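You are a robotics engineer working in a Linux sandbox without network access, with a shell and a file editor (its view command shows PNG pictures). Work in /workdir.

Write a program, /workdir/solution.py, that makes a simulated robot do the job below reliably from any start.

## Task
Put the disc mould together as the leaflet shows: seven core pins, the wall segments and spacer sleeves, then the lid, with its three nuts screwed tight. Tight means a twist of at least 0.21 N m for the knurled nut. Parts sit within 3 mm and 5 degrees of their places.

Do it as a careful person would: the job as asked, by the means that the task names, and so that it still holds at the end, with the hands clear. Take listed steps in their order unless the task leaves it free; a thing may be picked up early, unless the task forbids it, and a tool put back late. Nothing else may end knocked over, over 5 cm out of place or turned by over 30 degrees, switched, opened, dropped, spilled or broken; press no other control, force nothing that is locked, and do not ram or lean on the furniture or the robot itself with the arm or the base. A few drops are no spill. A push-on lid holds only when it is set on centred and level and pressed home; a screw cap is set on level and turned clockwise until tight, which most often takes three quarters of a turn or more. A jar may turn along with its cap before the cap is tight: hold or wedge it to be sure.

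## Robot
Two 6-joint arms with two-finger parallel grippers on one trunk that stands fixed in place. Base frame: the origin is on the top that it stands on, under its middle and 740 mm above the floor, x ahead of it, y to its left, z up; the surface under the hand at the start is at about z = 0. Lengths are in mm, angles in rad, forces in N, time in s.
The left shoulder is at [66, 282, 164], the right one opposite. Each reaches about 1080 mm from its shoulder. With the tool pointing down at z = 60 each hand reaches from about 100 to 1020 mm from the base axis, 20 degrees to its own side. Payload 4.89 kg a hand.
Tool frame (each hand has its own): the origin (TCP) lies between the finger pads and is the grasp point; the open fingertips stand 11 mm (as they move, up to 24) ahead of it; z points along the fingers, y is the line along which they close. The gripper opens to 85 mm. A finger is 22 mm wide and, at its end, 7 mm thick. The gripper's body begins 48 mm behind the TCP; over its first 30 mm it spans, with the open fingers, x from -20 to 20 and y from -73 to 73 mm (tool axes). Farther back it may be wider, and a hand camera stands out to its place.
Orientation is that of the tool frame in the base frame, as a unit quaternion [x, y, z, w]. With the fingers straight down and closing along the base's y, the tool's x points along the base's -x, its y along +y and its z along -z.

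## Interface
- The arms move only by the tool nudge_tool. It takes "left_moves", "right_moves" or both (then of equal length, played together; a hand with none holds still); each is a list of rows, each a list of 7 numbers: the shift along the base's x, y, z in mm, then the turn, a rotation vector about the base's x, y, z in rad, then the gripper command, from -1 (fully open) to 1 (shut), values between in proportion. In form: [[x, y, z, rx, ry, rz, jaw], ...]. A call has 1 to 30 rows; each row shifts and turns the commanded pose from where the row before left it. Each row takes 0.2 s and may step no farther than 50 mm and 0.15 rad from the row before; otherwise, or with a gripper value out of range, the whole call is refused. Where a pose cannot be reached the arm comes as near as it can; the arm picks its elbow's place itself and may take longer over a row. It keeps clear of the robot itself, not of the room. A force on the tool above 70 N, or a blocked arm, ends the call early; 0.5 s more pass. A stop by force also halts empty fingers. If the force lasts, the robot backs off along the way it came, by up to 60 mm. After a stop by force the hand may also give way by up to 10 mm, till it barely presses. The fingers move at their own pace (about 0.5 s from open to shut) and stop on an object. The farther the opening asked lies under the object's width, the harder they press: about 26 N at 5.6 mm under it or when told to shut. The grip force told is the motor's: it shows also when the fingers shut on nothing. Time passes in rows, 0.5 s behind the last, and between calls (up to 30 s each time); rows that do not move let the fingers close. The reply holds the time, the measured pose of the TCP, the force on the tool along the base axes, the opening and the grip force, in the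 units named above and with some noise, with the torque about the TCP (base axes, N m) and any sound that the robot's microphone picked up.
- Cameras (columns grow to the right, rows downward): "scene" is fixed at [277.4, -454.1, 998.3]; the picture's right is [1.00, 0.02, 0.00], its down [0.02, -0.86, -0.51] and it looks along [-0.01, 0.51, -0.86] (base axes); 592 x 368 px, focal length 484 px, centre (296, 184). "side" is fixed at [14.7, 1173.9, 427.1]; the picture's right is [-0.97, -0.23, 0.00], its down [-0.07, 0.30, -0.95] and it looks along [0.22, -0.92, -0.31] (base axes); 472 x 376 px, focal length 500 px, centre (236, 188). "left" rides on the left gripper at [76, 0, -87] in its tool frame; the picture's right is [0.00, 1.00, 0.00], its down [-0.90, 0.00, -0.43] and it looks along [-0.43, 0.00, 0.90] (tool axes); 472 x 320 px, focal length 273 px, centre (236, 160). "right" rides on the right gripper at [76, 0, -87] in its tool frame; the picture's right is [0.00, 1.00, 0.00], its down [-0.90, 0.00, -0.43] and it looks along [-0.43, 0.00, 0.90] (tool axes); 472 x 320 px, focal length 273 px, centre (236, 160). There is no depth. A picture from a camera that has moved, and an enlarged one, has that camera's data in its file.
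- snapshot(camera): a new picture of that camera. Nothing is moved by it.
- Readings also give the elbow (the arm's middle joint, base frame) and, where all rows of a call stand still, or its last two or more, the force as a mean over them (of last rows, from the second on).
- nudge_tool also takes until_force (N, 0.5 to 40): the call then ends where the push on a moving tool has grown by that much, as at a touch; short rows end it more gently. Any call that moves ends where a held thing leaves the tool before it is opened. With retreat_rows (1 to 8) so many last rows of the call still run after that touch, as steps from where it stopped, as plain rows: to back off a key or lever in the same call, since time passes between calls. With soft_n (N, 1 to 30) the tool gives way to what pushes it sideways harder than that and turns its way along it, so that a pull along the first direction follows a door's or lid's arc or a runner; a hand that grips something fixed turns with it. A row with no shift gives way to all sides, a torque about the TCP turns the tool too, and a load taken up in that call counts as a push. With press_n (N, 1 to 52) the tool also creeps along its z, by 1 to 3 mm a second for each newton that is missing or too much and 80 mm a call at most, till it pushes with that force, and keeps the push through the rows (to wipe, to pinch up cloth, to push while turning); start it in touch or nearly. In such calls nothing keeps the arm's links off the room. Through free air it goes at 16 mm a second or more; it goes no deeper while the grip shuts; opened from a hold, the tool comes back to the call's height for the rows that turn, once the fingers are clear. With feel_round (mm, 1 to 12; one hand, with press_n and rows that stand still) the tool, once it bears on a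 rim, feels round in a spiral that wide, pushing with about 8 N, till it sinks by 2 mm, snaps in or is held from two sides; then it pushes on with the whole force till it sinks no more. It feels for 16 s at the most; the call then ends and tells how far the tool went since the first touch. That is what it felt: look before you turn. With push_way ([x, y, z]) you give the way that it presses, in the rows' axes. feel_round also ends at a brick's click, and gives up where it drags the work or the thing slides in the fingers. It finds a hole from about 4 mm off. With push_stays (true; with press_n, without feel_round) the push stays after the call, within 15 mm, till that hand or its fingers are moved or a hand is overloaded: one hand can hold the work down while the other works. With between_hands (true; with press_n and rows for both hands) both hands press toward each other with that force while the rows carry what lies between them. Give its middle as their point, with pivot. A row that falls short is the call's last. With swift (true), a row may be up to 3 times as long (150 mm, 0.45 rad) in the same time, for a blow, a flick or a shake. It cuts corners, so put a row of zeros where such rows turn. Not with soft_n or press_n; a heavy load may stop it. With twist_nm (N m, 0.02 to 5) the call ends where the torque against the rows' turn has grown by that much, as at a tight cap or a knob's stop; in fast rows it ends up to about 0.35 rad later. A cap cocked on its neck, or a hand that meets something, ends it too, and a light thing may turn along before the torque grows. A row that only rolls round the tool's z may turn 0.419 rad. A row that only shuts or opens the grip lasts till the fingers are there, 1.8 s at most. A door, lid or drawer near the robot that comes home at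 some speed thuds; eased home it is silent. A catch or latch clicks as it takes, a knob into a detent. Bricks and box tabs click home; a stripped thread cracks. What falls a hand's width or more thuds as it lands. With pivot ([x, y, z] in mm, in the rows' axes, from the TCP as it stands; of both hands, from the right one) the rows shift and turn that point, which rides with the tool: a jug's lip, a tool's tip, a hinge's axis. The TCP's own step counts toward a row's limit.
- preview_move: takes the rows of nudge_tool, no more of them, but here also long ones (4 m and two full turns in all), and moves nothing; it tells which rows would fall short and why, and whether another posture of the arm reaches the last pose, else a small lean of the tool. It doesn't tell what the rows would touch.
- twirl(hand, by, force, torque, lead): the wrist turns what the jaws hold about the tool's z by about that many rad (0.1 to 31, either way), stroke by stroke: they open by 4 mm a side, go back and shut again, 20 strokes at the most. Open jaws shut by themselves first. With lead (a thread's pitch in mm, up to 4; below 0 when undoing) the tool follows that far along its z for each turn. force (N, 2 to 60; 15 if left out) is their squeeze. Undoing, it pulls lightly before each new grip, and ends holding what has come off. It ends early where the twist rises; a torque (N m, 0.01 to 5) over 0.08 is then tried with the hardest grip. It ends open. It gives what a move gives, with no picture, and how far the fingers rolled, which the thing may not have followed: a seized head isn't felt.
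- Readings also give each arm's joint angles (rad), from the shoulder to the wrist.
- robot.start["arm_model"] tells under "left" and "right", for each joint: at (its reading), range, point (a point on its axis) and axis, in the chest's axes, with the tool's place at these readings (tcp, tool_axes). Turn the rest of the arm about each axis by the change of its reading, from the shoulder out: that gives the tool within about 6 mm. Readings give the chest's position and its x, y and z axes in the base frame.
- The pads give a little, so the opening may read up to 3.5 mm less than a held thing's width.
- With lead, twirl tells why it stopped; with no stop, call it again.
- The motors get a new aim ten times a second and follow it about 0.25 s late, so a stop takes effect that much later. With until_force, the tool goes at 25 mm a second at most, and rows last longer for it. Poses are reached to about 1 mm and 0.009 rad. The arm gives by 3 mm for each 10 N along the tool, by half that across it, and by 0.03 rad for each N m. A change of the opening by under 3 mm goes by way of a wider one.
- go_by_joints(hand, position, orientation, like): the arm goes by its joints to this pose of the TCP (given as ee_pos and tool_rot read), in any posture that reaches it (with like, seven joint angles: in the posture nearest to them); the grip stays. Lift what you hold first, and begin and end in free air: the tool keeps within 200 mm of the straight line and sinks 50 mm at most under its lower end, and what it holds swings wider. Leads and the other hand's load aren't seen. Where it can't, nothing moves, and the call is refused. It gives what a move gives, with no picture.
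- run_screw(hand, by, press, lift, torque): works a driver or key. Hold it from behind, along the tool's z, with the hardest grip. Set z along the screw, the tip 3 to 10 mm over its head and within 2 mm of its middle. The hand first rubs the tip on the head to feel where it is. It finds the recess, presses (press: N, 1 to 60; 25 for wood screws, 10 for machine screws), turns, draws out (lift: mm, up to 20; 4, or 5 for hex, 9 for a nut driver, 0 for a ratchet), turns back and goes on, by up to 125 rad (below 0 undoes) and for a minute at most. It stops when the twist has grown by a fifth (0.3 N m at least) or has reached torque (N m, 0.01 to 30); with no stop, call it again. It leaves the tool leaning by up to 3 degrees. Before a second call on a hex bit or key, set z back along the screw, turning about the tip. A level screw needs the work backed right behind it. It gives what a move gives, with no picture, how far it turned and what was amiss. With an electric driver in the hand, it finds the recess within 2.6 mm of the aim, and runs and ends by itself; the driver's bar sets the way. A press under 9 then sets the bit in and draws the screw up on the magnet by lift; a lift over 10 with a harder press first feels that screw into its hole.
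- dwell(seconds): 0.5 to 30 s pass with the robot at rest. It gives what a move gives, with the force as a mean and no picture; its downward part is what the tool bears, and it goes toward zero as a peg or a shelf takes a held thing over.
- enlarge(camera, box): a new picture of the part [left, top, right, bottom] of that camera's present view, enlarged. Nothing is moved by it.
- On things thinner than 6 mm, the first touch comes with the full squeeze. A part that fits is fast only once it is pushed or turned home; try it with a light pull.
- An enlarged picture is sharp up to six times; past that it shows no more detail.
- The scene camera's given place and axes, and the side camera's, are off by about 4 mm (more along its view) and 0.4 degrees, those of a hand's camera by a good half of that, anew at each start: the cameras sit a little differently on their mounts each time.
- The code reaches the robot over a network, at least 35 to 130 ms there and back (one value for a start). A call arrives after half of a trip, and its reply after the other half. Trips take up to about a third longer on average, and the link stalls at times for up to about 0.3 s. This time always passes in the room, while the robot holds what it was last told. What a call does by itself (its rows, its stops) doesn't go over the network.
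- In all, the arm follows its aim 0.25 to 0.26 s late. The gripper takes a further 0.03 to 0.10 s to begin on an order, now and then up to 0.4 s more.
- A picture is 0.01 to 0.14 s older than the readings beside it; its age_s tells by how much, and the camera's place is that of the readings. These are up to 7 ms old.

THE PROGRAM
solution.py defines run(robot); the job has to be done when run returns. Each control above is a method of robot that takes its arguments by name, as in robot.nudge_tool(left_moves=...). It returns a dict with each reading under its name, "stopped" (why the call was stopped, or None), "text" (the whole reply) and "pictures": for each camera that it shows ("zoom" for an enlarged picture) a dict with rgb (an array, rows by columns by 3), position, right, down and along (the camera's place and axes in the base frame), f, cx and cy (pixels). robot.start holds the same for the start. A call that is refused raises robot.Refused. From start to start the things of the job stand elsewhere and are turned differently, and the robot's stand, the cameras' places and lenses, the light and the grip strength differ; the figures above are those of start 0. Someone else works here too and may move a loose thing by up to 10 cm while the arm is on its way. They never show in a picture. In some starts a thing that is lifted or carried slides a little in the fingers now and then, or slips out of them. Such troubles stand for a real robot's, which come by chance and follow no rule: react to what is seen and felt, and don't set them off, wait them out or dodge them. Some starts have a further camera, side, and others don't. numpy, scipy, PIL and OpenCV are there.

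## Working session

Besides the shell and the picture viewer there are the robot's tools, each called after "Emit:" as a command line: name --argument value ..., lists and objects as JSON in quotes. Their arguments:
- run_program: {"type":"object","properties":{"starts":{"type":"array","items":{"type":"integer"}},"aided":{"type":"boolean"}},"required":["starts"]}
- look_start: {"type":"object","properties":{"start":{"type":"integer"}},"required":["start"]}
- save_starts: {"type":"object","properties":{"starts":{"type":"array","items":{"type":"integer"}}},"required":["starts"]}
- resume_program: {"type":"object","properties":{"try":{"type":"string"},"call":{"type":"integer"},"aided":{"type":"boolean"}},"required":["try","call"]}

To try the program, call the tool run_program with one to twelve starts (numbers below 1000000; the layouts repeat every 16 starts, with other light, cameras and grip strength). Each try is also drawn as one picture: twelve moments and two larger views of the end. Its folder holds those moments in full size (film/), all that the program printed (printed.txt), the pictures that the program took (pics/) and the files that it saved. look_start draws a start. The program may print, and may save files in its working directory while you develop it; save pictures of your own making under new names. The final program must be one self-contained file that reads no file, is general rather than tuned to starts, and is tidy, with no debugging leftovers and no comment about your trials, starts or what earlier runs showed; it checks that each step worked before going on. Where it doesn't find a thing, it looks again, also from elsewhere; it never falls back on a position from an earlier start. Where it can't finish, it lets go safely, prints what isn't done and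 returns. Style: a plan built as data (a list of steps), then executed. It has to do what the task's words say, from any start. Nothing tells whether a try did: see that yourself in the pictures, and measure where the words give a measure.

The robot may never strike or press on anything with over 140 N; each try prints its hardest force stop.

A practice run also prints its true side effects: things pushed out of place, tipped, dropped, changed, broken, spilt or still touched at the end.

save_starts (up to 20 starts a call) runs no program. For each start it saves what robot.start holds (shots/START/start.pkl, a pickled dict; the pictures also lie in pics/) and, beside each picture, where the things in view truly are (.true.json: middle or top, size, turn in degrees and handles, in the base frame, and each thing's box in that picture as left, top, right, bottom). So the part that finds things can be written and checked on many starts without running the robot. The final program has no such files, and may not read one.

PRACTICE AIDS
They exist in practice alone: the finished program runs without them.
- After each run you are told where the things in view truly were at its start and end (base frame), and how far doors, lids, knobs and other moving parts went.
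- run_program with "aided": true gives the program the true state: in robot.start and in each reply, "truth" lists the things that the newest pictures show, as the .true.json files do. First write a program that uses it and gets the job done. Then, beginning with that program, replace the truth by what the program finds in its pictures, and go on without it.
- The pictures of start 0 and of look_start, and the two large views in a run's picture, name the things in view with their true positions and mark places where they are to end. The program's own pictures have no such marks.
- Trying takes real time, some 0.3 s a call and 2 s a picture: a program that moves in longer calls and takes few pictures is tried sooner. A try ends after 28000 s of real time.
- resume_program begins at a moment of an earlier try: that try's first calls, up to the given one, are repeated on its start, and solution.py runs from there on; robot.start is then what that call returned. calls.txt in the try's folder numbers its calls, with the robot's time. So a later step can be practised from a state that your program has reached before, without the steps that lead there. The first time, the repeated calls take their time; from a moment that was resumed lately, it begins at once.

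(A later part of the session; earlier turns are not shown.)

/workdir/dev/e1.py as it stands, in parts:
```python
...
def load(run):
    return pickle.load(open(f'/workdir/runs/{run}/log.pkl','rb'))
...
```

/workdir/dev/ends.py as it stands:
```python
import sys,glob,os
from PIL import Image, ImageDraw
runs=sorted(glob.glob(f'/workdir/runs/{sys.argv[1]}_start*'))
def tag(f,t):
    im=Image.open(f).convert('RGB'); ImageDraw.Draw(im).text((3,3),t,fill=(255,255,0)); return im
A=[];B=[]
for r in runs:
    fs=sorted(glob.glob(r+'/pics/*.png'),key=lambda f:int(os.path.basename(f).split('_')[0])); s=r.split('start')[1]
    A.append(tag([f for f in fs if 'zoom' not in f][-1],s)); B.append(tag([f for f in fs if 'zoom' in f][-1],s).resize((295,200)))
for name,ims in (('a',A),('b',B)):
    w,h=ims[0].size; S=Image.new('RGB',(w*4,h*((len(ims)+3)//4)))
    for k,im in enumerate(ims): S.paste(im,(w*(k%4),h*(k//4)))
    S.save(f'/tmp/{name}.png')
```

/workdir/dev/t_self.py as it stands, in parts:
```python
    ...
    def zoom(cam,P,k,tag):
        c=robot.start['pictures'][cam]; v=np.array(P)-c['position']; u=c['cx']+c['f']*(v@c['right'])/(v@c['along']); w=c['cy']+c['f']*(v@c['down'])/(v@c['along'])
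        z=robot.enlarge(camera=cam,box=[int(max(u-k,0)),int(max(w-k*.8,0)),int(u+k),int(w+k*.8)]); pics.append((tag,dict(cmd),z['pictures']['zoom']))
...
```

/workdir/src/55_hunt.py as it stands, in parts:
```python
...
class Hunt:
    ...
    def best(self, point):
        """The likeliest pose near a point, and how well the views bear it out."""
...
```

View /tmp/a.png

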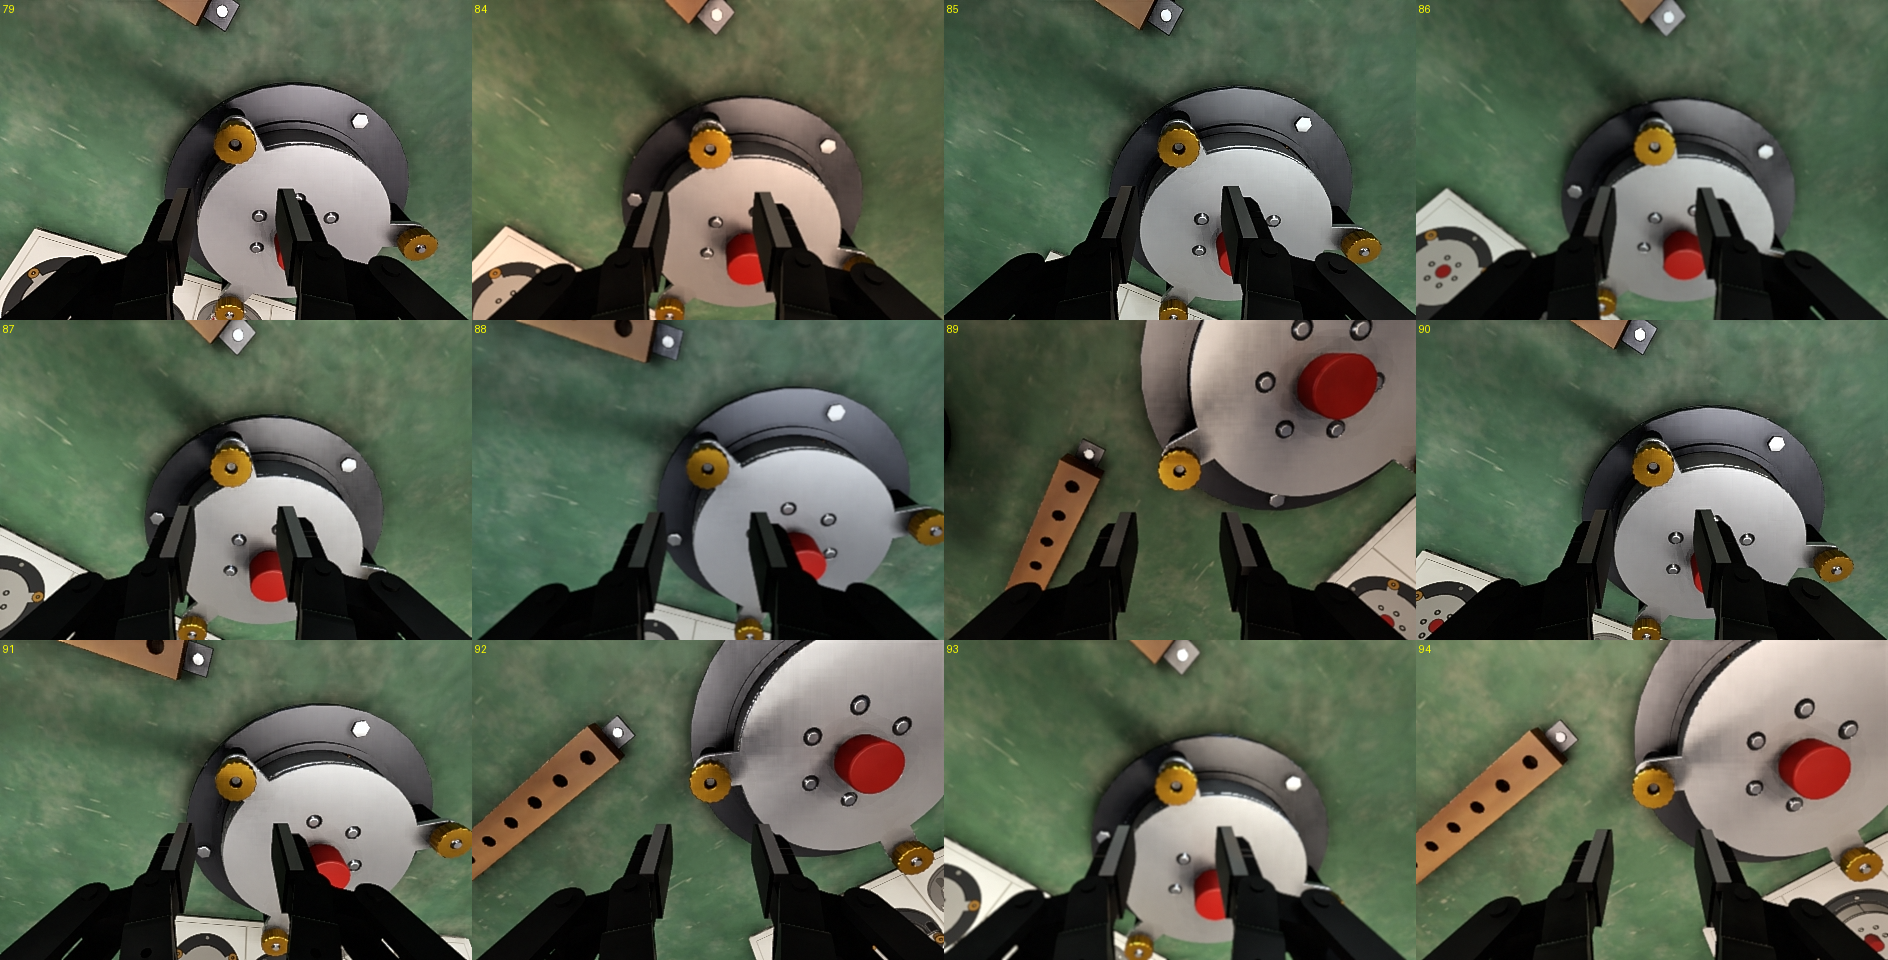

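```bash
cd /workdir/dev; cat > pins.py <<'E'
import sys,glob,os,json,numpy as np
from PIL import Image, ImageDraw
Y={0:200,1:None,2:None,3:None,4:100,5:0,6:150,7:100,8:-100,9:-200,10:0,11:-100,12:150,13:100,14:150,15:0}
for a in sys.argv[2:]:
    k,v=a.split('='); Y[int(k)]=eval(v)
ims=[]
for r in sorted(glob.glob(f'/workdir/runs/{sys.argv[1]}_start*'),key=lambda r:int(r.split('start')[1])):
    s=int(r.split('start')[1]); y=Y[s%16]; c=np.array([*y,58.] if isinstance(y,tuple) else [380,y,58.]); best=None
    for f in sorted(glob.glob(r+'/pics/*zoom.png'),key=lambda f:int(os.path.basename(f).split('_')[0])):
        j=json.load(open(f[:-3]+'json')); P=c+np.array([[45*np.cos(a),45*np.sin(a),0] for a in np.arange(8)*np.pi/4])-j['position']
        z=P@j['along']; u=j['cx']+j['f']*(P@j['right'])/z; v=j['cy']+j['f']*(P@j['down'])/z
        if z.min()>0 and z.max()<300 and u.min()>0 and u.max()<472 and v.min()>0 and v.max()<320:
            im=Image.open(f).convert('RGB'); A=np.array(im).astype(int)
            if ((A[...,0]>2.5*A[...,1])&(A[...,0]>90)).sum()<150: best=(im,f)
    ImageDraw.Draw(best[0]).text((3,3),f'{s} {os.path.basename(best[1])}',fill=(255,255,0)); ims.append(best[0])
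w,h=472,320; S=Image.new('RGB',(w*4,h*((len(ims)+3)//4)))
for k,im in enumerate(ims): S.paste(im,(w*(k%4),h*(k//4)))
S.save('/tmp/c.png')
E
python pins.py 031
```

```text
(no output)
```

View /tmp/c.png

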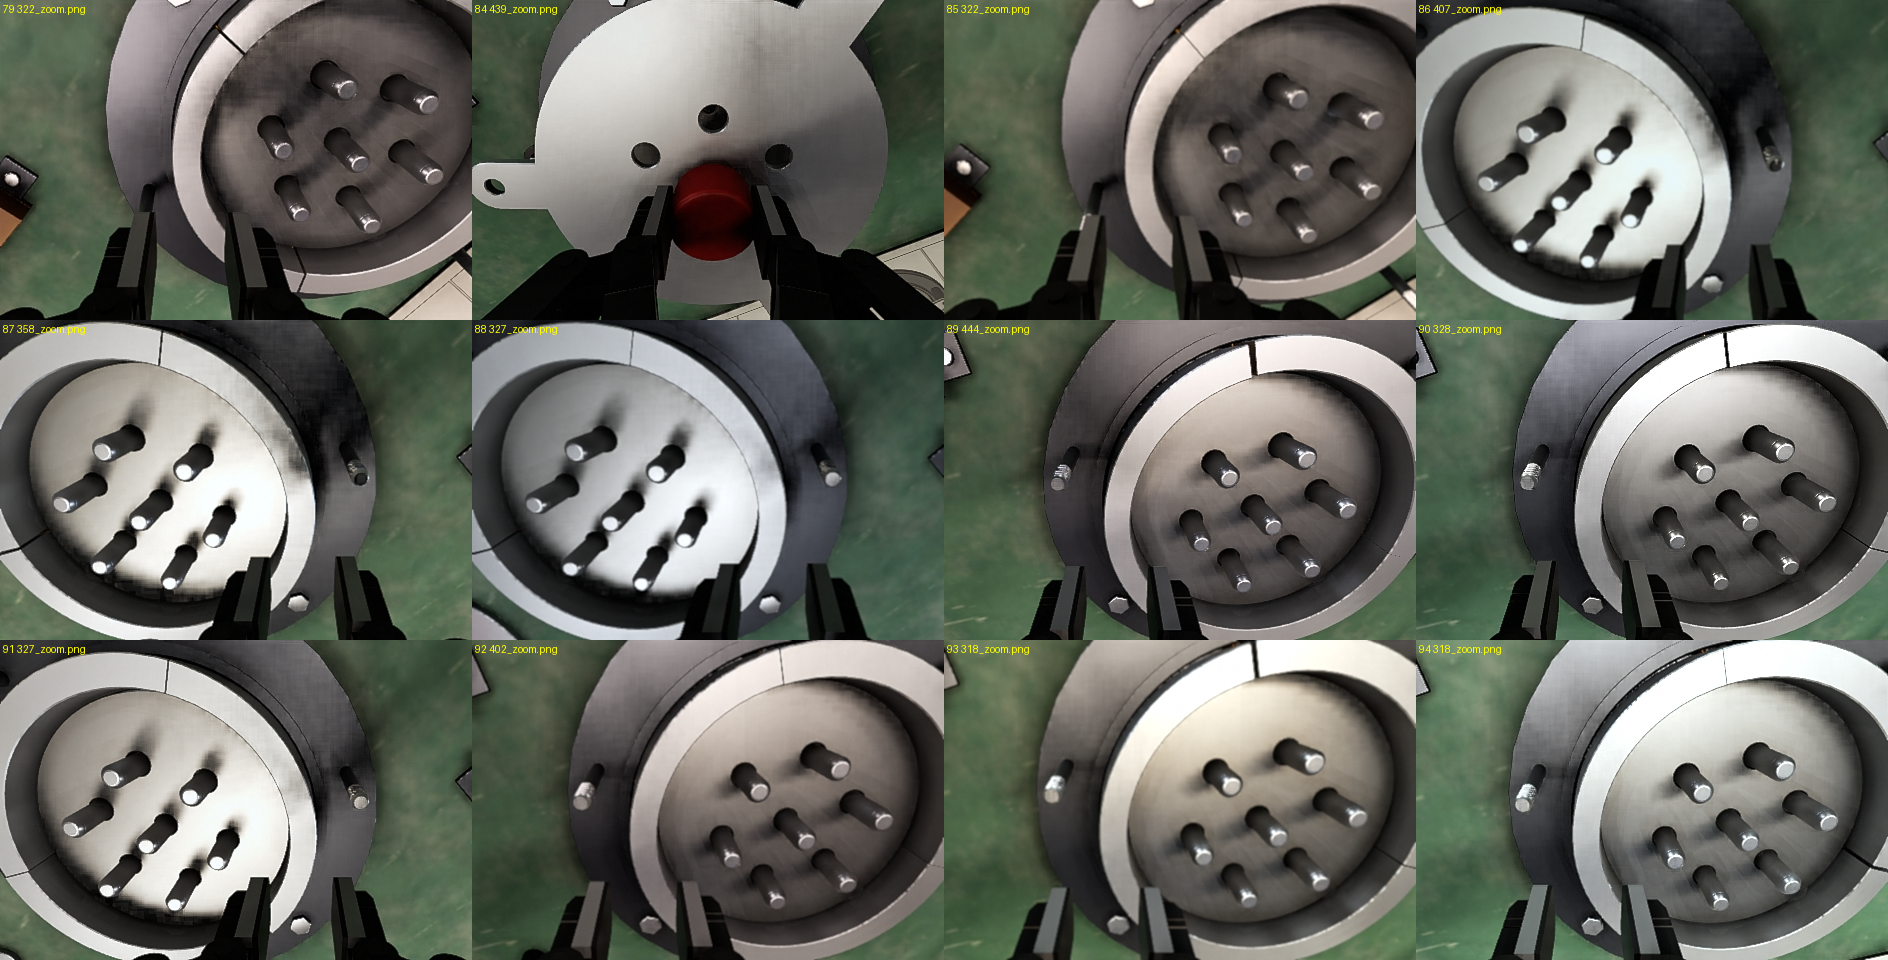

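View /tmp/b.png

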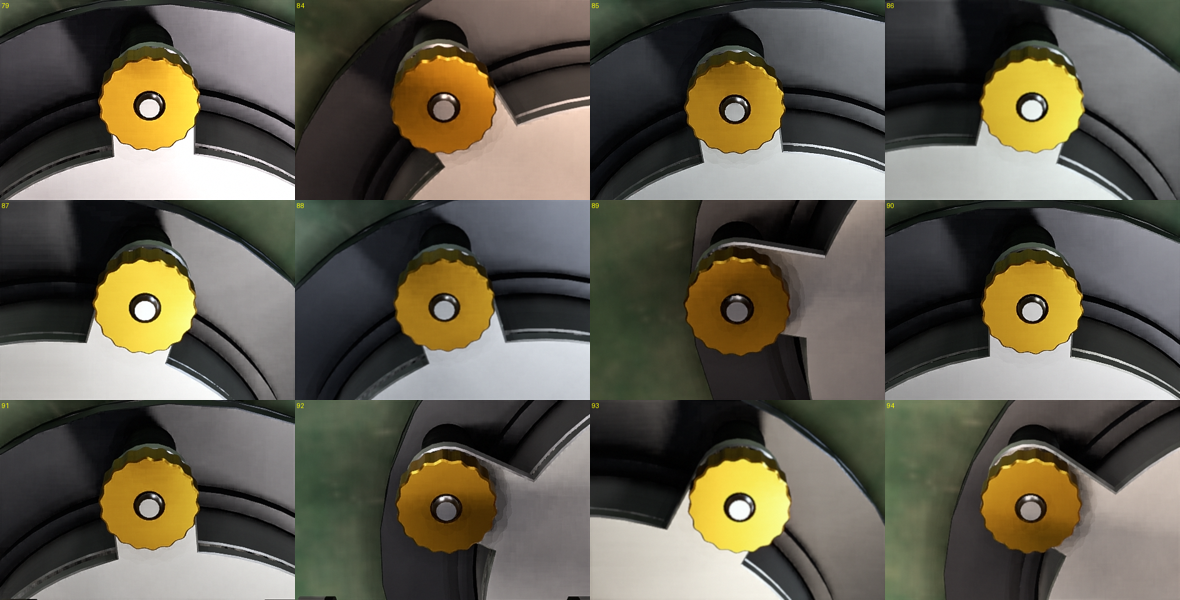

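Emit:
run_program --starts '[95,96,97,98,99,100,101,102,103,104,105,106]'

```text
start 95: the program ran to its end; ended at 1644 s after 660 calls; force stops 0; side effects: none; picture: runs/032_start95/film.png
truly, at the start (base frame, mm): core pin middle [255.0, -186.0, 32.0], turned 90.0 degrees; core pin middle [255.0, -224.0, 32.0], turned 90.0 degrees; core pin middle [255.0, -262.0, 32.0], turned 90.0 degrees; core pin middle [255.0, -300.0, 32.0], turned 90.0 degrees; core pin middle [255.0, -338.0, 32.0], turned 90.0 degrees; core pin middle [255.0, -376.0, 32.0], turned 90.0 degrees; core pin middle [255.0, -414.0, 32.0], turned 90.0 degrees; wall segment middle [392.0, -288.0, 18.0], turned -92.0 degrees; spacer sleeve middle [490.0, -283.0, 18.0], turned 106.0 degrees; wall segment middle [105.0, -123.0, 18.0], turned -69.0 degrees; spacer sleeve middle [177.0, -258.0, 18.0], turned 38.0 degrees; wall segment middle [568.0, -352.0, 18.0], turned 103.0 degrees; spacer sleeve middle [347.0, -437.0, 18.0], turned -54.0 degrees; mould lid middle [472.0, 403.0, 19.0], turned 177.0 degrees; knurled nut middle [439.0, 198.0, 8.0], turned 52.0 degrees; knurled nut middle [183.0, 128.0, 8.0], turned -151.0 degrees
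truly, at the end (base frame, mm): core pin middle [380.0, 0.0, 31.0], turned 90.0 degrees; core pin middle [413.0, -19.0, 31.0], turned -180.0 degrees; core pin middle [413.0, 19.0, 31.0], turned 70.0 degrees; core pin middle [380.0, 38.0, 31.0], turned 106.0 degrees; core pin middle [347.0, 19.0, 31.0], turned -135.0 degrees; core pin middle [347.0, -19.0, 31.0], turned 90.0 degrees; core pin middle [380.0, -38.0, 31.0], turned 122.0 degrees; wall segment middle [348.0, 55.0, 32.0], turned 30.0 degrees; spacer sleeve middle [493.0, 0.0, 32.0], turned 114.0 degrees; wall segment middle [444.0, -1.0, 32.0], turned -91.0 degrees; spacer sleeve middle [323.0, 98.0, 32.0], turned 52.0 degrees; wall segment middle [348.0, -56.0, 32.0], turned 150.0 degrees; spacer sleeve middle [323.0, -98.0, 32.0], turned 37.0 degrees; mould lid middle [370.0, -17.0, 69.0], turned 150.0 degrees; knurled nut middle [324.0, -98.0, 64.0], turned -103.0 degrees; knurled nut middle [493.0, 0.0, 64.0], turned -168.0 degrees
fit pin 2: a pin slipped out of the right hand
put nut 1 on: a nut slipped out of the left hand
nut 1 is down and holds a twist of 0.33 N m
nut 2 is down and holds a twist of 0.33 N m
put nut 3 on: a nut slipped out of the left hand
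put nut 3 on: a nut slipped out of the left hand
nut 3 is down and holds a twist of 0.33 N m
The mould is together and its nuts are tight.

start 96: the program ran to its end; ended at 1227 s after 470 calls; force stops 0; side effects: none; picture: runs/032_start96/film.png
truly, at the start (base frame, mm): core pin middle [255.0, 14.0, 32.0], turned 90.0 degrees; core pin middle [255.0, -24.0, 32.0], turned 90.0 degrees; core pin middle [255.0, -62.0, 32.0], turned 90.0 degrees; core pin middle [255.0, -100.0, 32.0], turned 90.0 degrees; core pin middle [255.0, -138.0, 32.0], turned 90.0 degrees; core pin middle [255.0, -176.0, 32.0], turned 90.0 degrees; core pin middle [255.0, -214.0, 32.0], turned 90.0 degrees; wall segment middle [380.0, -49.0, 18.0], turned 139.0 degrees; spacer sleeve middle [193.0, -12.0, 18.0], turned 31.0 degrees; wall segment middle [108.0, -125.0, 18.0], turned 63.0 degrees; spacer sleeve middle [401.0, -186.0, 18.0], turned -110.0 degrees; wall segment middle [555.0, -137.0, 18.0], turned 136.0 degrees; spacer sleeve middle [519.0, 103.0, 18.0], turned -46.0 degrees; mould lid middle [409.0, 453.0, 19.0], turned 92.0 degrees; knurled nut middle [233.0, 99.0, 8.0], turned 102.0 degrees; knurled nut middle [214.0, 301.0, 8.0], turned -180.0 degrees
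truly, at the end (base frame, mm): core pin middle [380.0, 200.0, 31.0], turned 89.0 degrees; core pin middle [413.0, 219.0, 31.0], turned 90.0 degrees; core pin middle [380.0, 238.0, 31.0], turned 94.0 degrees; core pin middle [347.0, 219.0, 31.0], turned 105.0 degrees; core pin middle [347.0, 181.0, 31.0], turned 105.0 degrees; core pin middle [380.0, 162.0, 31.0], turned 105.0 degrees; core pin middle [413.0, 181.0, 31.0], turned 135.0 degrees; wall segment middle [444.0, 199.0, 32.0], turned -91.0 degrees; spacer sleeve middle [323.0, 298.0, 32.0], turned 96.0 degrees; wall segment middle [347.0, 145.0, 32.0], turned 149.0 degrees; spacer sleeve middle [323.0, 102.0, 32.0], turned -65.0 degrees; wall segment middle [348.0, 256.0, 32.0], turned 30.0 degrees; spacer sleeve middle [493.0, 200.0, 32.0], turned -91.0 degrees; mould lid middle [370.0, 217.0, 69.0], turned 30.0 degrees; knurled nut middle [493.0, 200.0, 64.0], turned 98.0 degrees; knurled nut middle [323.0, 298.0, 64.0], turned 140.0 degrees
nut 1 is down and holds a twist of 0.33 N m
nut 2 is down and holds a twist of 0.33 N m
nut 3 is down and holds a twist of 0.33 N m
The mould is together and its nuts are tight.

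start 97: the program ran to its end; ended at 1338 s after 501 calls; force stops 0; side effects: none; picture: runs/032_start97/film.png
truly, at the start (base frame, mm): core pin middle [205.0, -236.0, 32.0], turned 90.0 degrees; core pin middle [205.0, -274.0, 32.0], turned 90.0 degrees; core pin middle [205.0, -312.0, 32.0], turned 90.0 degrees; core pin middle [205.0, -350.0, 32.0], turned 90.0 degrees; core pin middle [205.0, -388.0, 32.0], turned 90.0 degrees; core pin middle [205.0, -426.0, 32.0], turned 90.0 degrees; core pin middle [205.0, -464.0, 32.0], turned 90.0 degrees; wall segment middle [-10.0, -184.0, 18.0], turned -60.0 degrees; spacer sleeve middle [263.0, -220.0, 18.0], turned -7.0 degrees; wall segment middle [371.0, -349.0, 18.0], turned 138.0 degrees; spacer sleeve middle [289.0, -523.0, 18.0], turned -176.0 degrees; wall segment middle [557.0, -386.0, 18.0], turned -42.0 degrees; spacer sleeve middle [265.0, -277.0, 18.0], turned -128.0 degrees; mould lid middle [380.0, 172.0, 19.0], turned 87.0 degrees; knurled nut middle [111.0, -65.0, 8.0], turned -23.0 degrees; knurled nut middle [72.0, 141.0, 8.0], turned 75.0 degrees
truly, at the end (base frame, mm): core pin middle [330.0, -50.0, 31.0], turned 60.0 degrees; core pin middle [363.0, -31.0, 31.0], turned 147.0 degrees; core pin middle [330.0, -12.0, 31.0], turned 120.0 degrees; core pin middle [297.0, -31.0, 31.0], turned 135.0 degrees; core pin middle [297.0, -69.0, 31.0], turned 135.0 degrees; core pin middle [330.0, -88.0, 31.0], turned -180.0 degrees; wall segment middle [298.0, 5.0, 32.0], turned 30.0 degrees; spacer sleeve middle [443.0, -51.0, 32.0], turned -7.0 degrees; wall segment middle [394.0, -50.0, 32.0], turned -91.0 degrees; spacer sleeve middle [273.0, -147.0, 32.0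], turned -69.0 degrees; wall segment middle [298.0, -106.0, 32.0], turned 150.0 degrees; spacer sleeve middle [273.0, 49.0, 32.0], turned -6.0 degrees; mould lid middle [321.0, -33.0, 69.0], turned 30.0 degrees; knurled nut middle [443.0, -50.0, 64.0], turned -134.0 degrees; knurled nut middle [274.0, -148.0, 64.0], turned -27.0 degrees; knurled nut middle [273.0, 48.0, 64.0], turned 1.0 degrees
fit segment 3: a segment was not between the fingers
nut 1 is down and holds a twist of 0.33 N m
nut 2 is down and holds a twist of 0.33 N m
nut 3 is down and holds a twist of 0.33 N m
The mould is together and its nuts are tight.

start 98: the program ran to its end; ended at 1244 s after 470 calls; force stops 0; side effects: none; picture: runs/032_start98/film.png
truly, at the start (base frame, mm): core pin middle [255.0, -86.0, 32.0], turned 90.0 degrees; core pin middle [255.0, -124.0, 32.0], turned 90.0 degrees; core pin middle [255.0, -162.0, 32.0], turned 90.0 degrees; core pin middle [255.0, -200.0, 32.0], turned 90.0 degrees; core pin middle [255.0, -238.0, 32.0], turned 90.0 degrees; core pin middle [255.0, -276.0, 32.0], turned 90.0 degrees; core pin middle [255.0, -314.0, 32.0], turned 90.0 degrees; wall segment middle [121.0, -109.0, 18.0], turned 56.0 degrees; spacer sleeve middle [237.0, -403.0, 18.0], turned 46.0 degrees; wall segment middle [382.0, -390.0, 18.0], turned -11.0 degrees; spacer sleeve middle [644.0, -287.0, 18.0], turned 143.0 degrees; wall segment middle [366.0, -205.0, 18.0], turned -60.0 degrees; spacer sleeve middle [310.0, -55.0, 18.0], turned 33.0 degrees; mould lid middle [460.0, 481.0, 19.0], turned 51.0 degrees; knurled nut middle [195.0, 39.0, 8.0], turned -68.0 degrees; knurled nut middle [385.0, 291.0, 8.0], turned -72.0 degrees
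truly, at the end (base frame, mm): core pin middle [380.0, 100.0, 31.0], turned 90.0 degrees; core pin middle [413.0, 119.0, 31.0], turned 90.0 degrees; core pin middle [380.0, 138.0, 31.0], turned 105.0 degrees; core pin middle [347.0, 119.0, 31.0], turned 105.0 degrees; core pin middle [347.0, 81.0, 31.0], turned 90.0 degrees; core pin middle [380.0, 62.0, 31.0], turned 106.0 degrees; core pin middle [413.0, 81.0, 31.0], turned -150.0 degrees; wall segment middle [349.0, 156.0, 32.0], turned 30.0 degrees; spacer sleeve middle [324.0, 2.0, 32.0], turned 5.0 degrees; wall segment middle [349.0, 44.0, 32.0], turned 150.0 degrees; spacer sleeve middle [324.0, 199.0, 32.0], turned -111.0 degrees; wall segment middle [444.0, 100.0, 32.0], turned -90.0 degrees; spacer sleeve middle [493.0, 101.0, 32.0], turned -13.0 degrees; mould lid middle [371.0, 117.0, 69.0], turned 30.0 degrees; knurled nut middle [324.0, 2.0, 64.0], turned -109.0 degrees; knurled nut middle [493.0, 100.0, 64.0], turned -124.0 degrees
nut 1 is down and holds a twist of 0.33 N m
nut 2 is down and holds a twist of 0.33 N m
nut 3 is down and holds a twist of 0.33 N m
The mould is together and its nuts are tight.

start 99: the program ran to its end; ended at 1374 s after 518 calls; force stops 0; side effects: none; picture: runs/032_start99/film.png
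truly, at the start (base frame, mm): core pin middle [205.0, -186.0, 32.0], turned 90.0 degrees; core pin middle [205.0, -224.0, 32.0], turned 90.0 degrees; core pin middle [205.0, -262.0, 32.0], turned 90.0 degrees; core pin middle [205.0, -300.0, 32.0], turned 90.0 degrees; core pin middle [205.0, -338.0, 32.0], turned 90.0 degrees; core pin middle [205.0, -376.0, 32.0], turned 90.0 degrees; core pin middle [205.0, -414.0, 32.0], turned 90.0 degrees; wall segment middle [24.0, -205.0, 18.0], turned -92.0 degrees; spacer sleeve middle [283.0, -152.0, 18.0], turned -87.0 degrees; wall segment middle [526.0, -498.0, 18.0], turned -48.0 degrees; spacer sleeve middle [285.0, -283.0, 18.0], turned -48.0 degrees; wall segment middle [410.0, -304.0, 18.0], turned 17.0 degrees; spacer sleeve middle [169.0, -318.0, 18.0], turned 103.0 degrees; mould lid middle [265.0, 384.0, 19.0], turned 90.0 degrees; knurled nut middle [156.0, 131.0, 8.0], turned -8.0 degrees; knurled nut middle [302.0, 178.0, 8.0], turned 39.0 degrees
truly, at the end (base frame, mm): core pin middle [330.0, 0.0, 31.0], turned 90.0 degrees; core pin middle [363.0, 19.0, 31.0], turned 90.0 degrees; core pin middle [330.0, 38.0, 31.0], turned -165.0 degrees; core pin middle [297.0, 19.0, 31.0], turned 90.0 degrees; core pin middle [297.0, -19.0, 31.0], turned 105.0 degrees; wall segment middle [298.0, 55.0, 32.0], turned 30.0 degrees; spacer sleeve middle [443.0, 1.0, 32.0], turned -156.0 degrees; wall segment middle [298.0, -56.0, 32.0], turned 150.0 degrees; spacer sleeve middle [273.0, 99.0, 32.0], turned 57.0 degrees; wall segment middle [394.0, 0.0, 32.0], turned -91.0 degrees; spacer sleeve middle [274.0, -98.0, 32.0], turned -174.0 degrees; mould lid middle [320.0, 17.0, 69.0], turned 30.0 degrees; knurled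 nut middle [273.0, 98.0, 64.0], turned -38.0 degrees; knurled nut middle [443.0, 0.0, 64.0], turned -21.0 degrees; knurled nut middle [274.0, -98.0, 64.0], turned 77.0 degrees
fit segment 3: a segment was not between the fingers
nut 1 is down and holds a twist of 0.33 N m
nut 2 is down and holds a twist of 0.33 N m
nut 3 is down and holds a twist of 0.33 N m
The mould is together and its nuts are tight.

start 100: the program ran to its end; ended at 1323 s after 512 calls; force stops 0; side effects: none; picture: runs/032_start100/film.png
truly, at the start (base frame, mm): core pin middle [255.0, -86.0, 32.0], turned 90.0 degrees; core pin middle [255.0, -124.0, 32.0], turned 90.0 degrees; core pin middle [255.0, -162.0, 32.0], turned 90.0 degrees; core pin middle [255.0, -200.0, 32.0], turned 90.0 degrees; core pin middle [255.0, -238.0, 32.0], turned 90.0 degrees; core pin middle [255.0, -276.0, 32.0], turned 90.0 degrees; core pin middle [255.0, -314.0, 32.0], turned 90.0 degrees; wall segment middle [396.0, -143.0, 18.0], turned -68.0 degrees; spacer sleeve middle [403.0, -268.0, 18.0], turned -67.0 degrees; wall segment middle [367.0, -376.0, 18.0], turned 34.0 degrees; spacer sleeve middle [229.0, 35.0, 18.0], turned 29.0 degrees; wall segment middle [560.0, -196.0, 18.0], turned -2.0 degrees; spacer sleeve middle [523.0, -25.0, 18.0], turned 127.0 degrees; mould lid middle [449.0, 503.0, 19.0], turned -17.0 degrees; knurled nut middle [240.0, 252.0, 8.0], turned -3.0 degrees; knurled nut middle [342.0, 300.0, 8.0], turned 175.0 degrees
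truly, at the end (base frame, mm): core pin middle [380.0, 100.0, 31.0], turned 90.0 degrees; core pin middle [413.0, 119.0, 31.0], turned 78.0 degrees; core pin middle [380.0, 138.0, 31.0], turned 105.0 degrees; core pin middle [347.0, 119.0, 31.0], turned 105.0 degrees; core pin middle [347.0, 81.0, 31.0], turned 91.0 degrees; core pin middle [380.0, 62.0, 31.0], turned -164.0 degrees; core pin middle [413.0, 81.0, 31.0], turned -150.0 degrees; wall segment middle [444.0, 101.0, 32.0], turned -89.0 degrees; spacer sleeve middle [324.0, 2.0, 32.0], turned -22.0 degrees; wall segment middle [348.0, 45.0, 32.0], turned 150.0 degrees; spacer sleeve middle [323.0, 198.0, 32.0], turned 99.0 degrees; wall segment middle [348.0, 156.0, 32.0], turned 31.0 degrees; spacer sleeve middle [492.0, 100.0, 32.0], turned 98.0 degrees; mould lid middle [398.0, 100.0, 69.0], turned -90.0 degrees; knurled nut middle [323.0, 198.0, 64.0], turned -26.0 degrees; knurled nut middle [493.0, 100.0, 64.0], turned 110.0 degrees
fit pin 6: a pin slipped out of the right hand
put nut 1 on: a nut slipped out of the left hand
nut 1 is down and holds a twist of 0.33 N m
nut 2 is down and holds a twist of 0.33 N m
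nut 3 is down and holds a twist of 0.33 N m
The mould is together and its nuts are tight.

start 101: the program ran to its end; ended at 1502 s after 597 calls; force stops 0; side effects: none; picture: runs/032_start101/film.png
truly, at the start (base frame, mm): core pin middle [255.0, -186.0, 32.0], turned 90.0 degrees; core pin middle [255.0, -224.0, 32.0], turned 90.0 degrees; core pin middle [255.0, -262.0, 32.0], turned 90.0 degrees; core pin middle [255.0, -300.0, 32.0], turned 90.0 degrees; core pin middle [255.0, -338.0, 32.0], turned 90.0 degrees; core pin middle [255.0, -376.0, 32.0], turned 90.0 degrees; core pin middle [255.0, -414.0, 32.0], turned 90.0 degrees; wall segment middle [363.0, -346.0, 18.0], turned -83.0 degrees; spacer sleeve middle [181.0, -374.0, 18.0], turned -30.0 degrees; wall segment middle [105.0, -175.0, 18.0], turned 63.0 degrees; spacer sleeve middle [452.0, -407.0, 18.0], turned 77.0 degrees; wall segment middle [373.0, -181.0, 18.0], turned 147.0 degrees; spacer sleeve middle [487.0, -145.0, 18.0], turned -124.0 degrees; mould lid middle [301.0, 398.0, 19.0], turned 33.0 degrees; knurled nut middle [156.0, 208.0, 8.0], turned -70.0 degrees; knurled nut middle [336.0, 205.0, 8.0], turned 139.0 degrees
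truly, at the end (base frame, mm): core pin middle [380.0, 0.0, 31.0], turned 90.0 degrees; core pin middle [413.0, 19.0, 31.0], turned 90.0 degrees; core pin middle [380.0, 38.0, 31.0], turned 105.0 degrees; core pin middle [347.0, 19.0, 31.0], turned 105.0 degrees; core pin middle [347.0, -19.0, 31.0], turned -150.0 degrees; core pin middle [380.0, -38.0, 31.0], turned 109.0 degrees; core pin middle [413.0, -19.0, 31.0], turned 105.0 degrees; wall segment middle [349.0, -56.0, 32.0], turned 151.0 degrees; spacer sleeve middle [324.0, 97.0, 32.0], turned 53.0 degrees; wall segment middle [349.0, 56.0, 32.0], turned 30.0 degrees; spacer sleeve middle [323.0, -98.0, 32.0], turned -159.0 degrees; wall segment middle [444.0, 0.0, 32.0], turned -90.0 degrees; spacer sleeve middle [493.0, 1.0, 32.0], turned -139.0 degrees; mould lid middle [370.0, 17.0, 69.0], turned 30.0 degrees; knurled nut middle [324.0, -98.0, 64.0], turned -139.0 degrees; knurled nut middle [493.0, 0.0, 64.0], turned 73.0 degrees
fit pin 6: a pin slipped out of the left hand
fit segment 1: a segment slipped out of the left hand
fit sleeve 3: a sleeve slipped out of the right hand
nut 1 is down and holds a twist of 0.33 N m
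nut 2 is down and holds a twist of 0.33 N m
nut 3 is down and holds a twist of 0.33 N m
The mould is together and its nuts are tight.

start 102: the program ran to its end; ended at 1306 s after 513 calls; force stops 0; side effects: none; picture: runs/032_start102/film.png
truly, at the start (base frame, mm): core pin middle [255.0, -36.0, 32.0], turned 90.0 degrees; core pin middle [255.0, -188.0, 32.0], turned 90.0 degrees; wall segment middle [344.0, -155.0, 18.0], turned 84.0 degrees; spacer sleeve middle [15.0, -90.0, 18.0], turned -35.0 degrees; wall segment middle [433.0, -148.0, 18.0], turned -97.0 degrees; spacer sleeve middle [337.0, -368.0, 18.0], turned -33.0 degrees; wall segment middle [579.0, -223.0, 18.0], turned 0.0 degrees; spacer sleeve middle [187.0, -71.0, 18.0], turned -43.0 degrees; mould lid middle [459.0, 556.0, 19.0], turned -101.0 degrees; knurled nut middle [255.0, 323.0, 8.0], turned -136.0 degrees; knurled nut middle [489.0, 260.0, 8.0], turned 17.0 degrees; knurled nut middle [218.0, 212.0, 8.0], turned -25.0 degrees; leaflet middle [660.0, 154.0, 133.0], turned -95.0 degrees
truly, at the end (base frame, mm): core pin middle [413.0, 169.0, 31.0], turned 90.0 degrees; core pin middle [347.0, 131.0, 31.0], turned 90.0 degrees; core pin middle [413.0, 131.0, 31.0], turned 150.0 degrees; wall segment middle [444.0, 150.0, 32.0], turned -90.0 degrees; spacer sleeve middle [323.0, 248.0, 32.0], turned -18.0 degrees; wall segment middle [348.0, 206.0, 32.0], turned 30.0 degrees; spacer sleeve middle [323.0, 53.0, 32.0], turned 38.0 degrees; wall segment middle [347.0, 95.0, 32.0], turned 150.0 degrees; spacer sleeve middle [493.0, 151.0, 32.0], turned -87.0 degrees; mould lid middle [370.0, 134.0, 69.0], turned 150.0 degrees; knurled nut middle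 [324.0, 248.0, 64.0], turned -159.0 degrees; knurled nut middle [493.0, 150.0, 64.0], turned -62.0 degrees; knurled nut middle [324.0, 52.0, 64.0], turned -64.0 degrees
fit segment 2: a segment was not between the fingers
nut 1 is down and holds a twist of 0.33 N m
nut 2 is down and holds a twist of 0.33 N m
nut 3 is down and holds a twist of 0.33 N m
The mould is together and its nuts are tight.

start 103: the program ran to its end; ended at 1227 s after 473 calls; force stops 0; side effects: none; picture: runs/032_start103/film.png
truly, at the start (base frame, mm): core pin middle [255.0, -86.0, 32.0], turned 90.0 degrees; core pin middle [255.0, -124.0, 32.0], turned 90.0 degrees; core pin middle [255.0, -162.0, 32.0], turned 90.0 degrees; core pin middle [255.0, -200.0, 32.0], turned 90.0 degrees; core pin middle [255.0, -238.0, 32.0], turned 90.0 degrees; core pin middle [255.0, -276.0, 32.0], turned 90.0 degrees; wall segment middle [371.0, -377.0, 18.0], turned -37.0 degrees; spacer sleeve middle [320.0, -152.0, 18.0], turned -81.0 degrees; wall segment middle [403.0, -182.0, 18.0], turned -90.0 degrees; spacer sleeve middle [579.0, -188.0, 18.0], turned -35.0 degrees; wall segment middle [486.0, -155.0, 18.0], turned -87.0 degrees; spacer sleeve middle [57.0, -140.0, 18.0], turned -29.0 degrees; mould lid middle [441.0, 469.0, 19.0], turned 164.0 degrees; knurled nut middle [107.0, 183.0, 8.0], turned -125.0 degrees; knurled nut middle [250.0, 208.0, 8.0], turned 153.0 degrees; knurled nut middle [191.0, 314.0, 8.0], turned 87.0 degrees
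truly, at the end (base frame, mm): core pin middle [380.0, 100.0, 31.0], turned 90.0 degrees; core pin middle [413.0, 119.0, 31.0], turned 90.0 degrees; core pin middle [380.0, 138.0, 31.0], turned 105.0 degrees; core pin middle [347.0, 119.0, 31.0], turned 105.0 degrees; core pin middle [347.0, 81.0, 31.0], turned 91.0 degrees; core pin middle [380.0, 62.0, 31.0], turned 105.0 degrees; core pin middle [413.0, 81.0, 31.0], turned -150.0 degrees; wall segment middle [349.0, 44.0, 32.0], turned 151.0 degrees; spacer sleeve middle [323.0, 198.0, 32.0], turned 7.0 degrees; wall segment middle [444.0, 100.0, 32.0], turned -90.0 degrees; spacer sleeve middle [493.0, 101.0, 32.0], turned -51.0 degrees; wall segment middle [346.0, 155.0, 32.0], turned 31.0 degrees; spacer sleeve middle [324.0, 2.0, 32.0], turned -29.0 degrees; mould lid middle [371.0, 84.0, 69.0], turned 150.0 degrees; knurled nut middle [323.0, 2.0, 64.0], turned -177.0 degrees; knurled nut middle [493.0, 100.0, 64.0], turned 118.0 degrees
nut 1 is down and holds a twist of 0.33 N m
nut 2 is down and holds a twist of 0.33 N m
nut 3 is down and holds a twist of 0.33 N m
The mould is together and its nuts are tight.

start 104: the program ran to its end; ended at 1745 s after 686 calls; force stops 0; side effects: none; picture: runs/032_start104/film.png
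truly, at the start (base frame, mm): core pin middle [255.0, -286.0, 32.0], turned 90.0 degrees; core pin middle [255.0, -324.0, 32.0], turned 90.0 degrees; core pin middle [255.0, -362.0, 32.0], turned 90.0 degrees; core pin middle [255.0, -400.0, 32.0], turned 90.0 degrees; core pin middle [255.0, -438.0, 32.0], turned 90.0 degrees; core pin middle [255.0, -476.0, 32.0], turned 90.0 degrees; core pin middle [255.0, -514.0, 32.0], turned 90.0 degrees; wall segment middle [411.0, -385.0, 18.0], turned -82.0 degrees; spacer sleeve middle [519.0, -260.0, 18.0], turned 107.0 degrees; wall segment middle [89.0, -158.0, 18.0], turned 100.0 degrees; spacer sleeve middle [311.0, -502.0, 18.0], turned 22.0 degrees; wall segment middle [383.0, -644.0, 18.0], turned -43.0 degrees; spacer sleeve middle [454.0, -256.0, 18.0], turned -114.0 degrees; mould lid middle [390.0, 154.0, 19.0], turned 103.0 degrees; knurled nut middle [138.0, -12.0, 8.0], turned 16.0 degrees; knurled nut middle [89.0, 201.0, 8.0], turned -124.0 degrees
truly, at the end (base frame, mm): core pin middle [380.0, -100.0, 31.0], turned 75.0 degrees; core pin middle [413.0, -81.0, 31.0], turned 64.0 degrees; core pin middle [380.0, -62.0, 31.0], turned 93.0 degrees; core pin middle [347.0, -81.0, 31.0], turned 90.0 degrees; core pin middle [347.0, -119.0, 31.0], turned 39.0 degrees; core pin middle [380.0, -138.0, 31.0], turned 45.0 degrees; core pin middle [413.0, -119.0, 31.0], turned -150.0 degrees; wall segment middle [444.0, -100.0, 32.0], turned -90.0 degrees; spacer sleeve middle [323.0, -2.0, 32.0], turned -143.0 degrees; wall segment middle [348.0, -45.0, 32.0], turned 30.0 degrees; spacer sleeve middle [324.0, -198.0, 32.0], turned 128.0 degrees; wall segment middle [348.0, -155.0, 32.0], turned 150.0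 degrees; spacer sleeve middle [493.0, -100.0, 32.0], turned -113.0 degrees; mould lid middle [370.0, -83.0, 69.0], turned 30.0 degrees; knurled nut middle [493.0, -100.0, 64.0], turned -44.0 degrees; knurled nut middle [324.0, -198.0, 64.0], turned 158.0 degrees
fit pin 2: a pin slipped out of the right hand
fit pin 3: a pin slipped out of the left hand
fit pin 5: a pin slipped out of the left hand
fit segment 2: a segment slipped out of the right hand
nut 1 is down and holds a twist of 0.26 N m
nut 2 is down and holds a twist of 0.33 N m
nut 3 is down and holds a twist of 0.33 N m
The mould is together and its nuts are tight.

start 105: the program ran to its end; ended at 1278 s after 478 calls; force stops 0; side effects: none; picture: runs/032_start105/film.png
truly, at the start (base frame, mm): core pin middle [255.0, -386.0, 32.0], turned 90.0 degrees; core pin middle [255.0, -424.0, 32.0], turned 90.0 degrees; core pin middle [255.0, -462.0, 32.0], turned 90.0 degrees; core pin middle [255.0, -500.0, 32.0], turned 90.0 degrees; core pin middle [255.0, -538.0, 32.0], turned 90.0 degrees; core pin middle [255.0, -576.0, 32.0], turned 90.0 degrees; core pin middle [255.0, -614.0, 32.0], turned 90.0 degrees; wall segment middle [214.0, -147.0, 18.0], turned -105.0 degrees; spacer sleeve middle [47.0, -587.0, 18.0], turned 34.0 degrees; wall segment middle [392.0, -456.0, 18.0], turned 87.0 degrees; spacer sleeve middle [468.0, -646.0, 18.0], turned -126.0 degrees; wall segment middle [637.0, -490.0, 18.0], turned 11.0 degrees; spacer sleeve middle [469.0, -536.0, 18.0], turned -139.0 degrees; mould lid middle [409.0, 118.0, 19.0], turned -105.0 degrees; knurled nut middle [184.0, -393.0, 8.0], turned -117.0 degrees; knurled nut middle [214.0, 154.0, 8.0], turned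 -25.0 degrees
truly, at the end (base frame, mm): core pin middle [380.0, -200.0, 31.0], turned 106.0 degrees; core pin middle [413.0, -181.0, 31.0], turned 106.0 degrees; core pin middle [380.0, -162.0, 31.0], turned 136.0 degrees; core pin middle [347.0, -181.0, 31.0], turned -134.0 degrees; core pin middle [347.0, -219.0, 31.0], turned -150.0 degrees; core pin middle [380.0, -238.0, 31.0], turned 166.0 degrees; core pin middle [413.0, -219.0, 31.0], turned 166.0 degrees; wall segment middle [444.0, -199.0, 32.0], turned -89.0 degrees; spacer sleeve middle [324.0, -103.0, 32.0], turned 63.0 degrees; wall segment middle [348.0, -145.0, 32.0], turned 31.0 degrees; spacer sleeve middle [324.0, -298.0, 32.0], turned -35.0 degrees; wall segment middle [349.0, -256.0, 32.0], turned 150.0 degrees; spacer sleeve middle [493.0, -199.0, 32.0], turned -110.0 degrees; mould lid middle [399.0, -200.0, 69.0], turned -90.0 degrees; knurled nut middle [324.0, -298.0, 64.0], turned -35.0 degrees; knurled nut middle [324.0, -102.0, 64.0], turned -77.0 degrees
nut 1 is down and holds a twist of 0.33 N m
nut 2 is down and holds a twist of 0.33 N m
nut 3 is down and holds a twist of 0.33 N m
The mould is together and its nuts are tight.

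start 106: the program ran to its end; ended at 1261 s after 475 calls; force stops 0; side effects: none; picture: runs/032_start106/film.png
truly, at the start (base frame, mm): core pin middle [255.0, -186.0, 32.0], turned 90.0 degrees; core pin middle [255.0, -224.0, 32.0], turned 90.0 degrees; core pin middle [255.0, -262.0, 32.0], turned 90.0 degrees; core pin middle [255.0, -300.0, 32.0], turned 90.0 degrees; core pin middle [255.0, -338.0, 32.0], turned 90.0 degrees; core pin middle [255.0, -376.0, 32.0], turned 90.0 degrees; core pin middle [255.0, -414.0, 32.0], turned 90.0 degrees; wall segment middle [361.0, -470.0, 18.0], turned -26.0 degrees; spacer sleeve middle [185.0, -339.0, 18.0], turned -116.0 degrees; wall segment middle [464.0, -210.0, 18.0], turned -72.0 degrees; spacer sleeve middle [195.0, -413.0, 18.0], turned 16.0 degrees; wall segment middle [550.0, -478.0, 18.0], turned 153.0 degrees; spacer sleeve middle [371.0, -261.0, 18.0], turned 93.0 degrees; mould lid middle [382.0, 332.0, 19.0], turned 16.0 degrees; knurled nut middle [113.0, 113.0, 8.0], turned -51.0 degrees; knurled nut middle [65.0, 200.0, 8.0], turned -56.0 degrees
truly, at the end (base frame, mm): core pin middle [380.0, 0.0, 31.0], turned 90.0 degrees; core pin middle [413.0, 19.0, 31.0], turned 90.0 degrees; core pin middle [380.0, 38.0, 31.0], turned 105.0 degrees; core pin middle [347.0, 19.0, 31.0], turned 105.0 degrees; core pin middle [347.0, -19.0, 31.0], turned -150.0 degrees; core pin middle [380.0, -38.0, 31.0], turned 105.0 degrees; core pin middle [413.0, -19.0, 31.0], turned 105.0 degrees; wall segment middle [348.0, 56.0, 32.0], turned 30.0 degrees; spacer sleeve middle [324.0, 98.0, 32.0], turned -69.0 degrees; wall segment middle [444.0, 0.0, 32.0], turned -90.0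 degrees; spacer sleeve middle [324.0, -97.0, 32.0], turned 38.0 degrees; wall segment middle [349.0, -56.0, 32.0], turned 150.0 degrees; spacer sleeve middle [493.0, 1.0, 32.0], turned 108.0 degrees; mould lid middle [370.0, 17.0, 69.0], turned 30.0 degrees; knurled nut middle [493.0, 0.0, 64.0], turned -53.0 degrees; knurled nut middle [323.0, 98.0, 64.0], turned -113.0 degrees
nut 1 is down and holds a twist of 0.33 N m
nut 2 is down and holds a twist of 0.33 N m
nut 3 is down and holds a twist of 0.33 N m
The mould is together and its nuts are tight.
```

```bash
cd /workdir
echo slips $(cat runs/03[12]_*/printed.txt | grep -c slipped) in $(grep -l slipped runs/03[12]_*/printed.txt | wc -l) tries; echo missed $(cat runs/03[12]_*/printed.txt | grep -c "not between"); cat runs/03[12]_*/printed.txt | grep -v "slipped\|not between" | sed 's/nut [123]/nut/' | sort | uniq -c
for r in runs/03[12]_*; do cmp -s $r/solution.py solution.py || echo differs $r; done; awk 'length>120' solution.py | wc -l; grep -n "open(\|pickle\|truth" solution.py
cd dev; python ends.py 032; python pins.py 032 "1=(330,-50)" 2=100 "3=(330,0)"
```

```text
slips 20 in 8 tries
missed 10
     24 The mould is together and its nuts are tight.
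      2 nut is down and holds a twist of 0.26 N m
     70 nut is down and holds a twist of 0.33 N m
0
```

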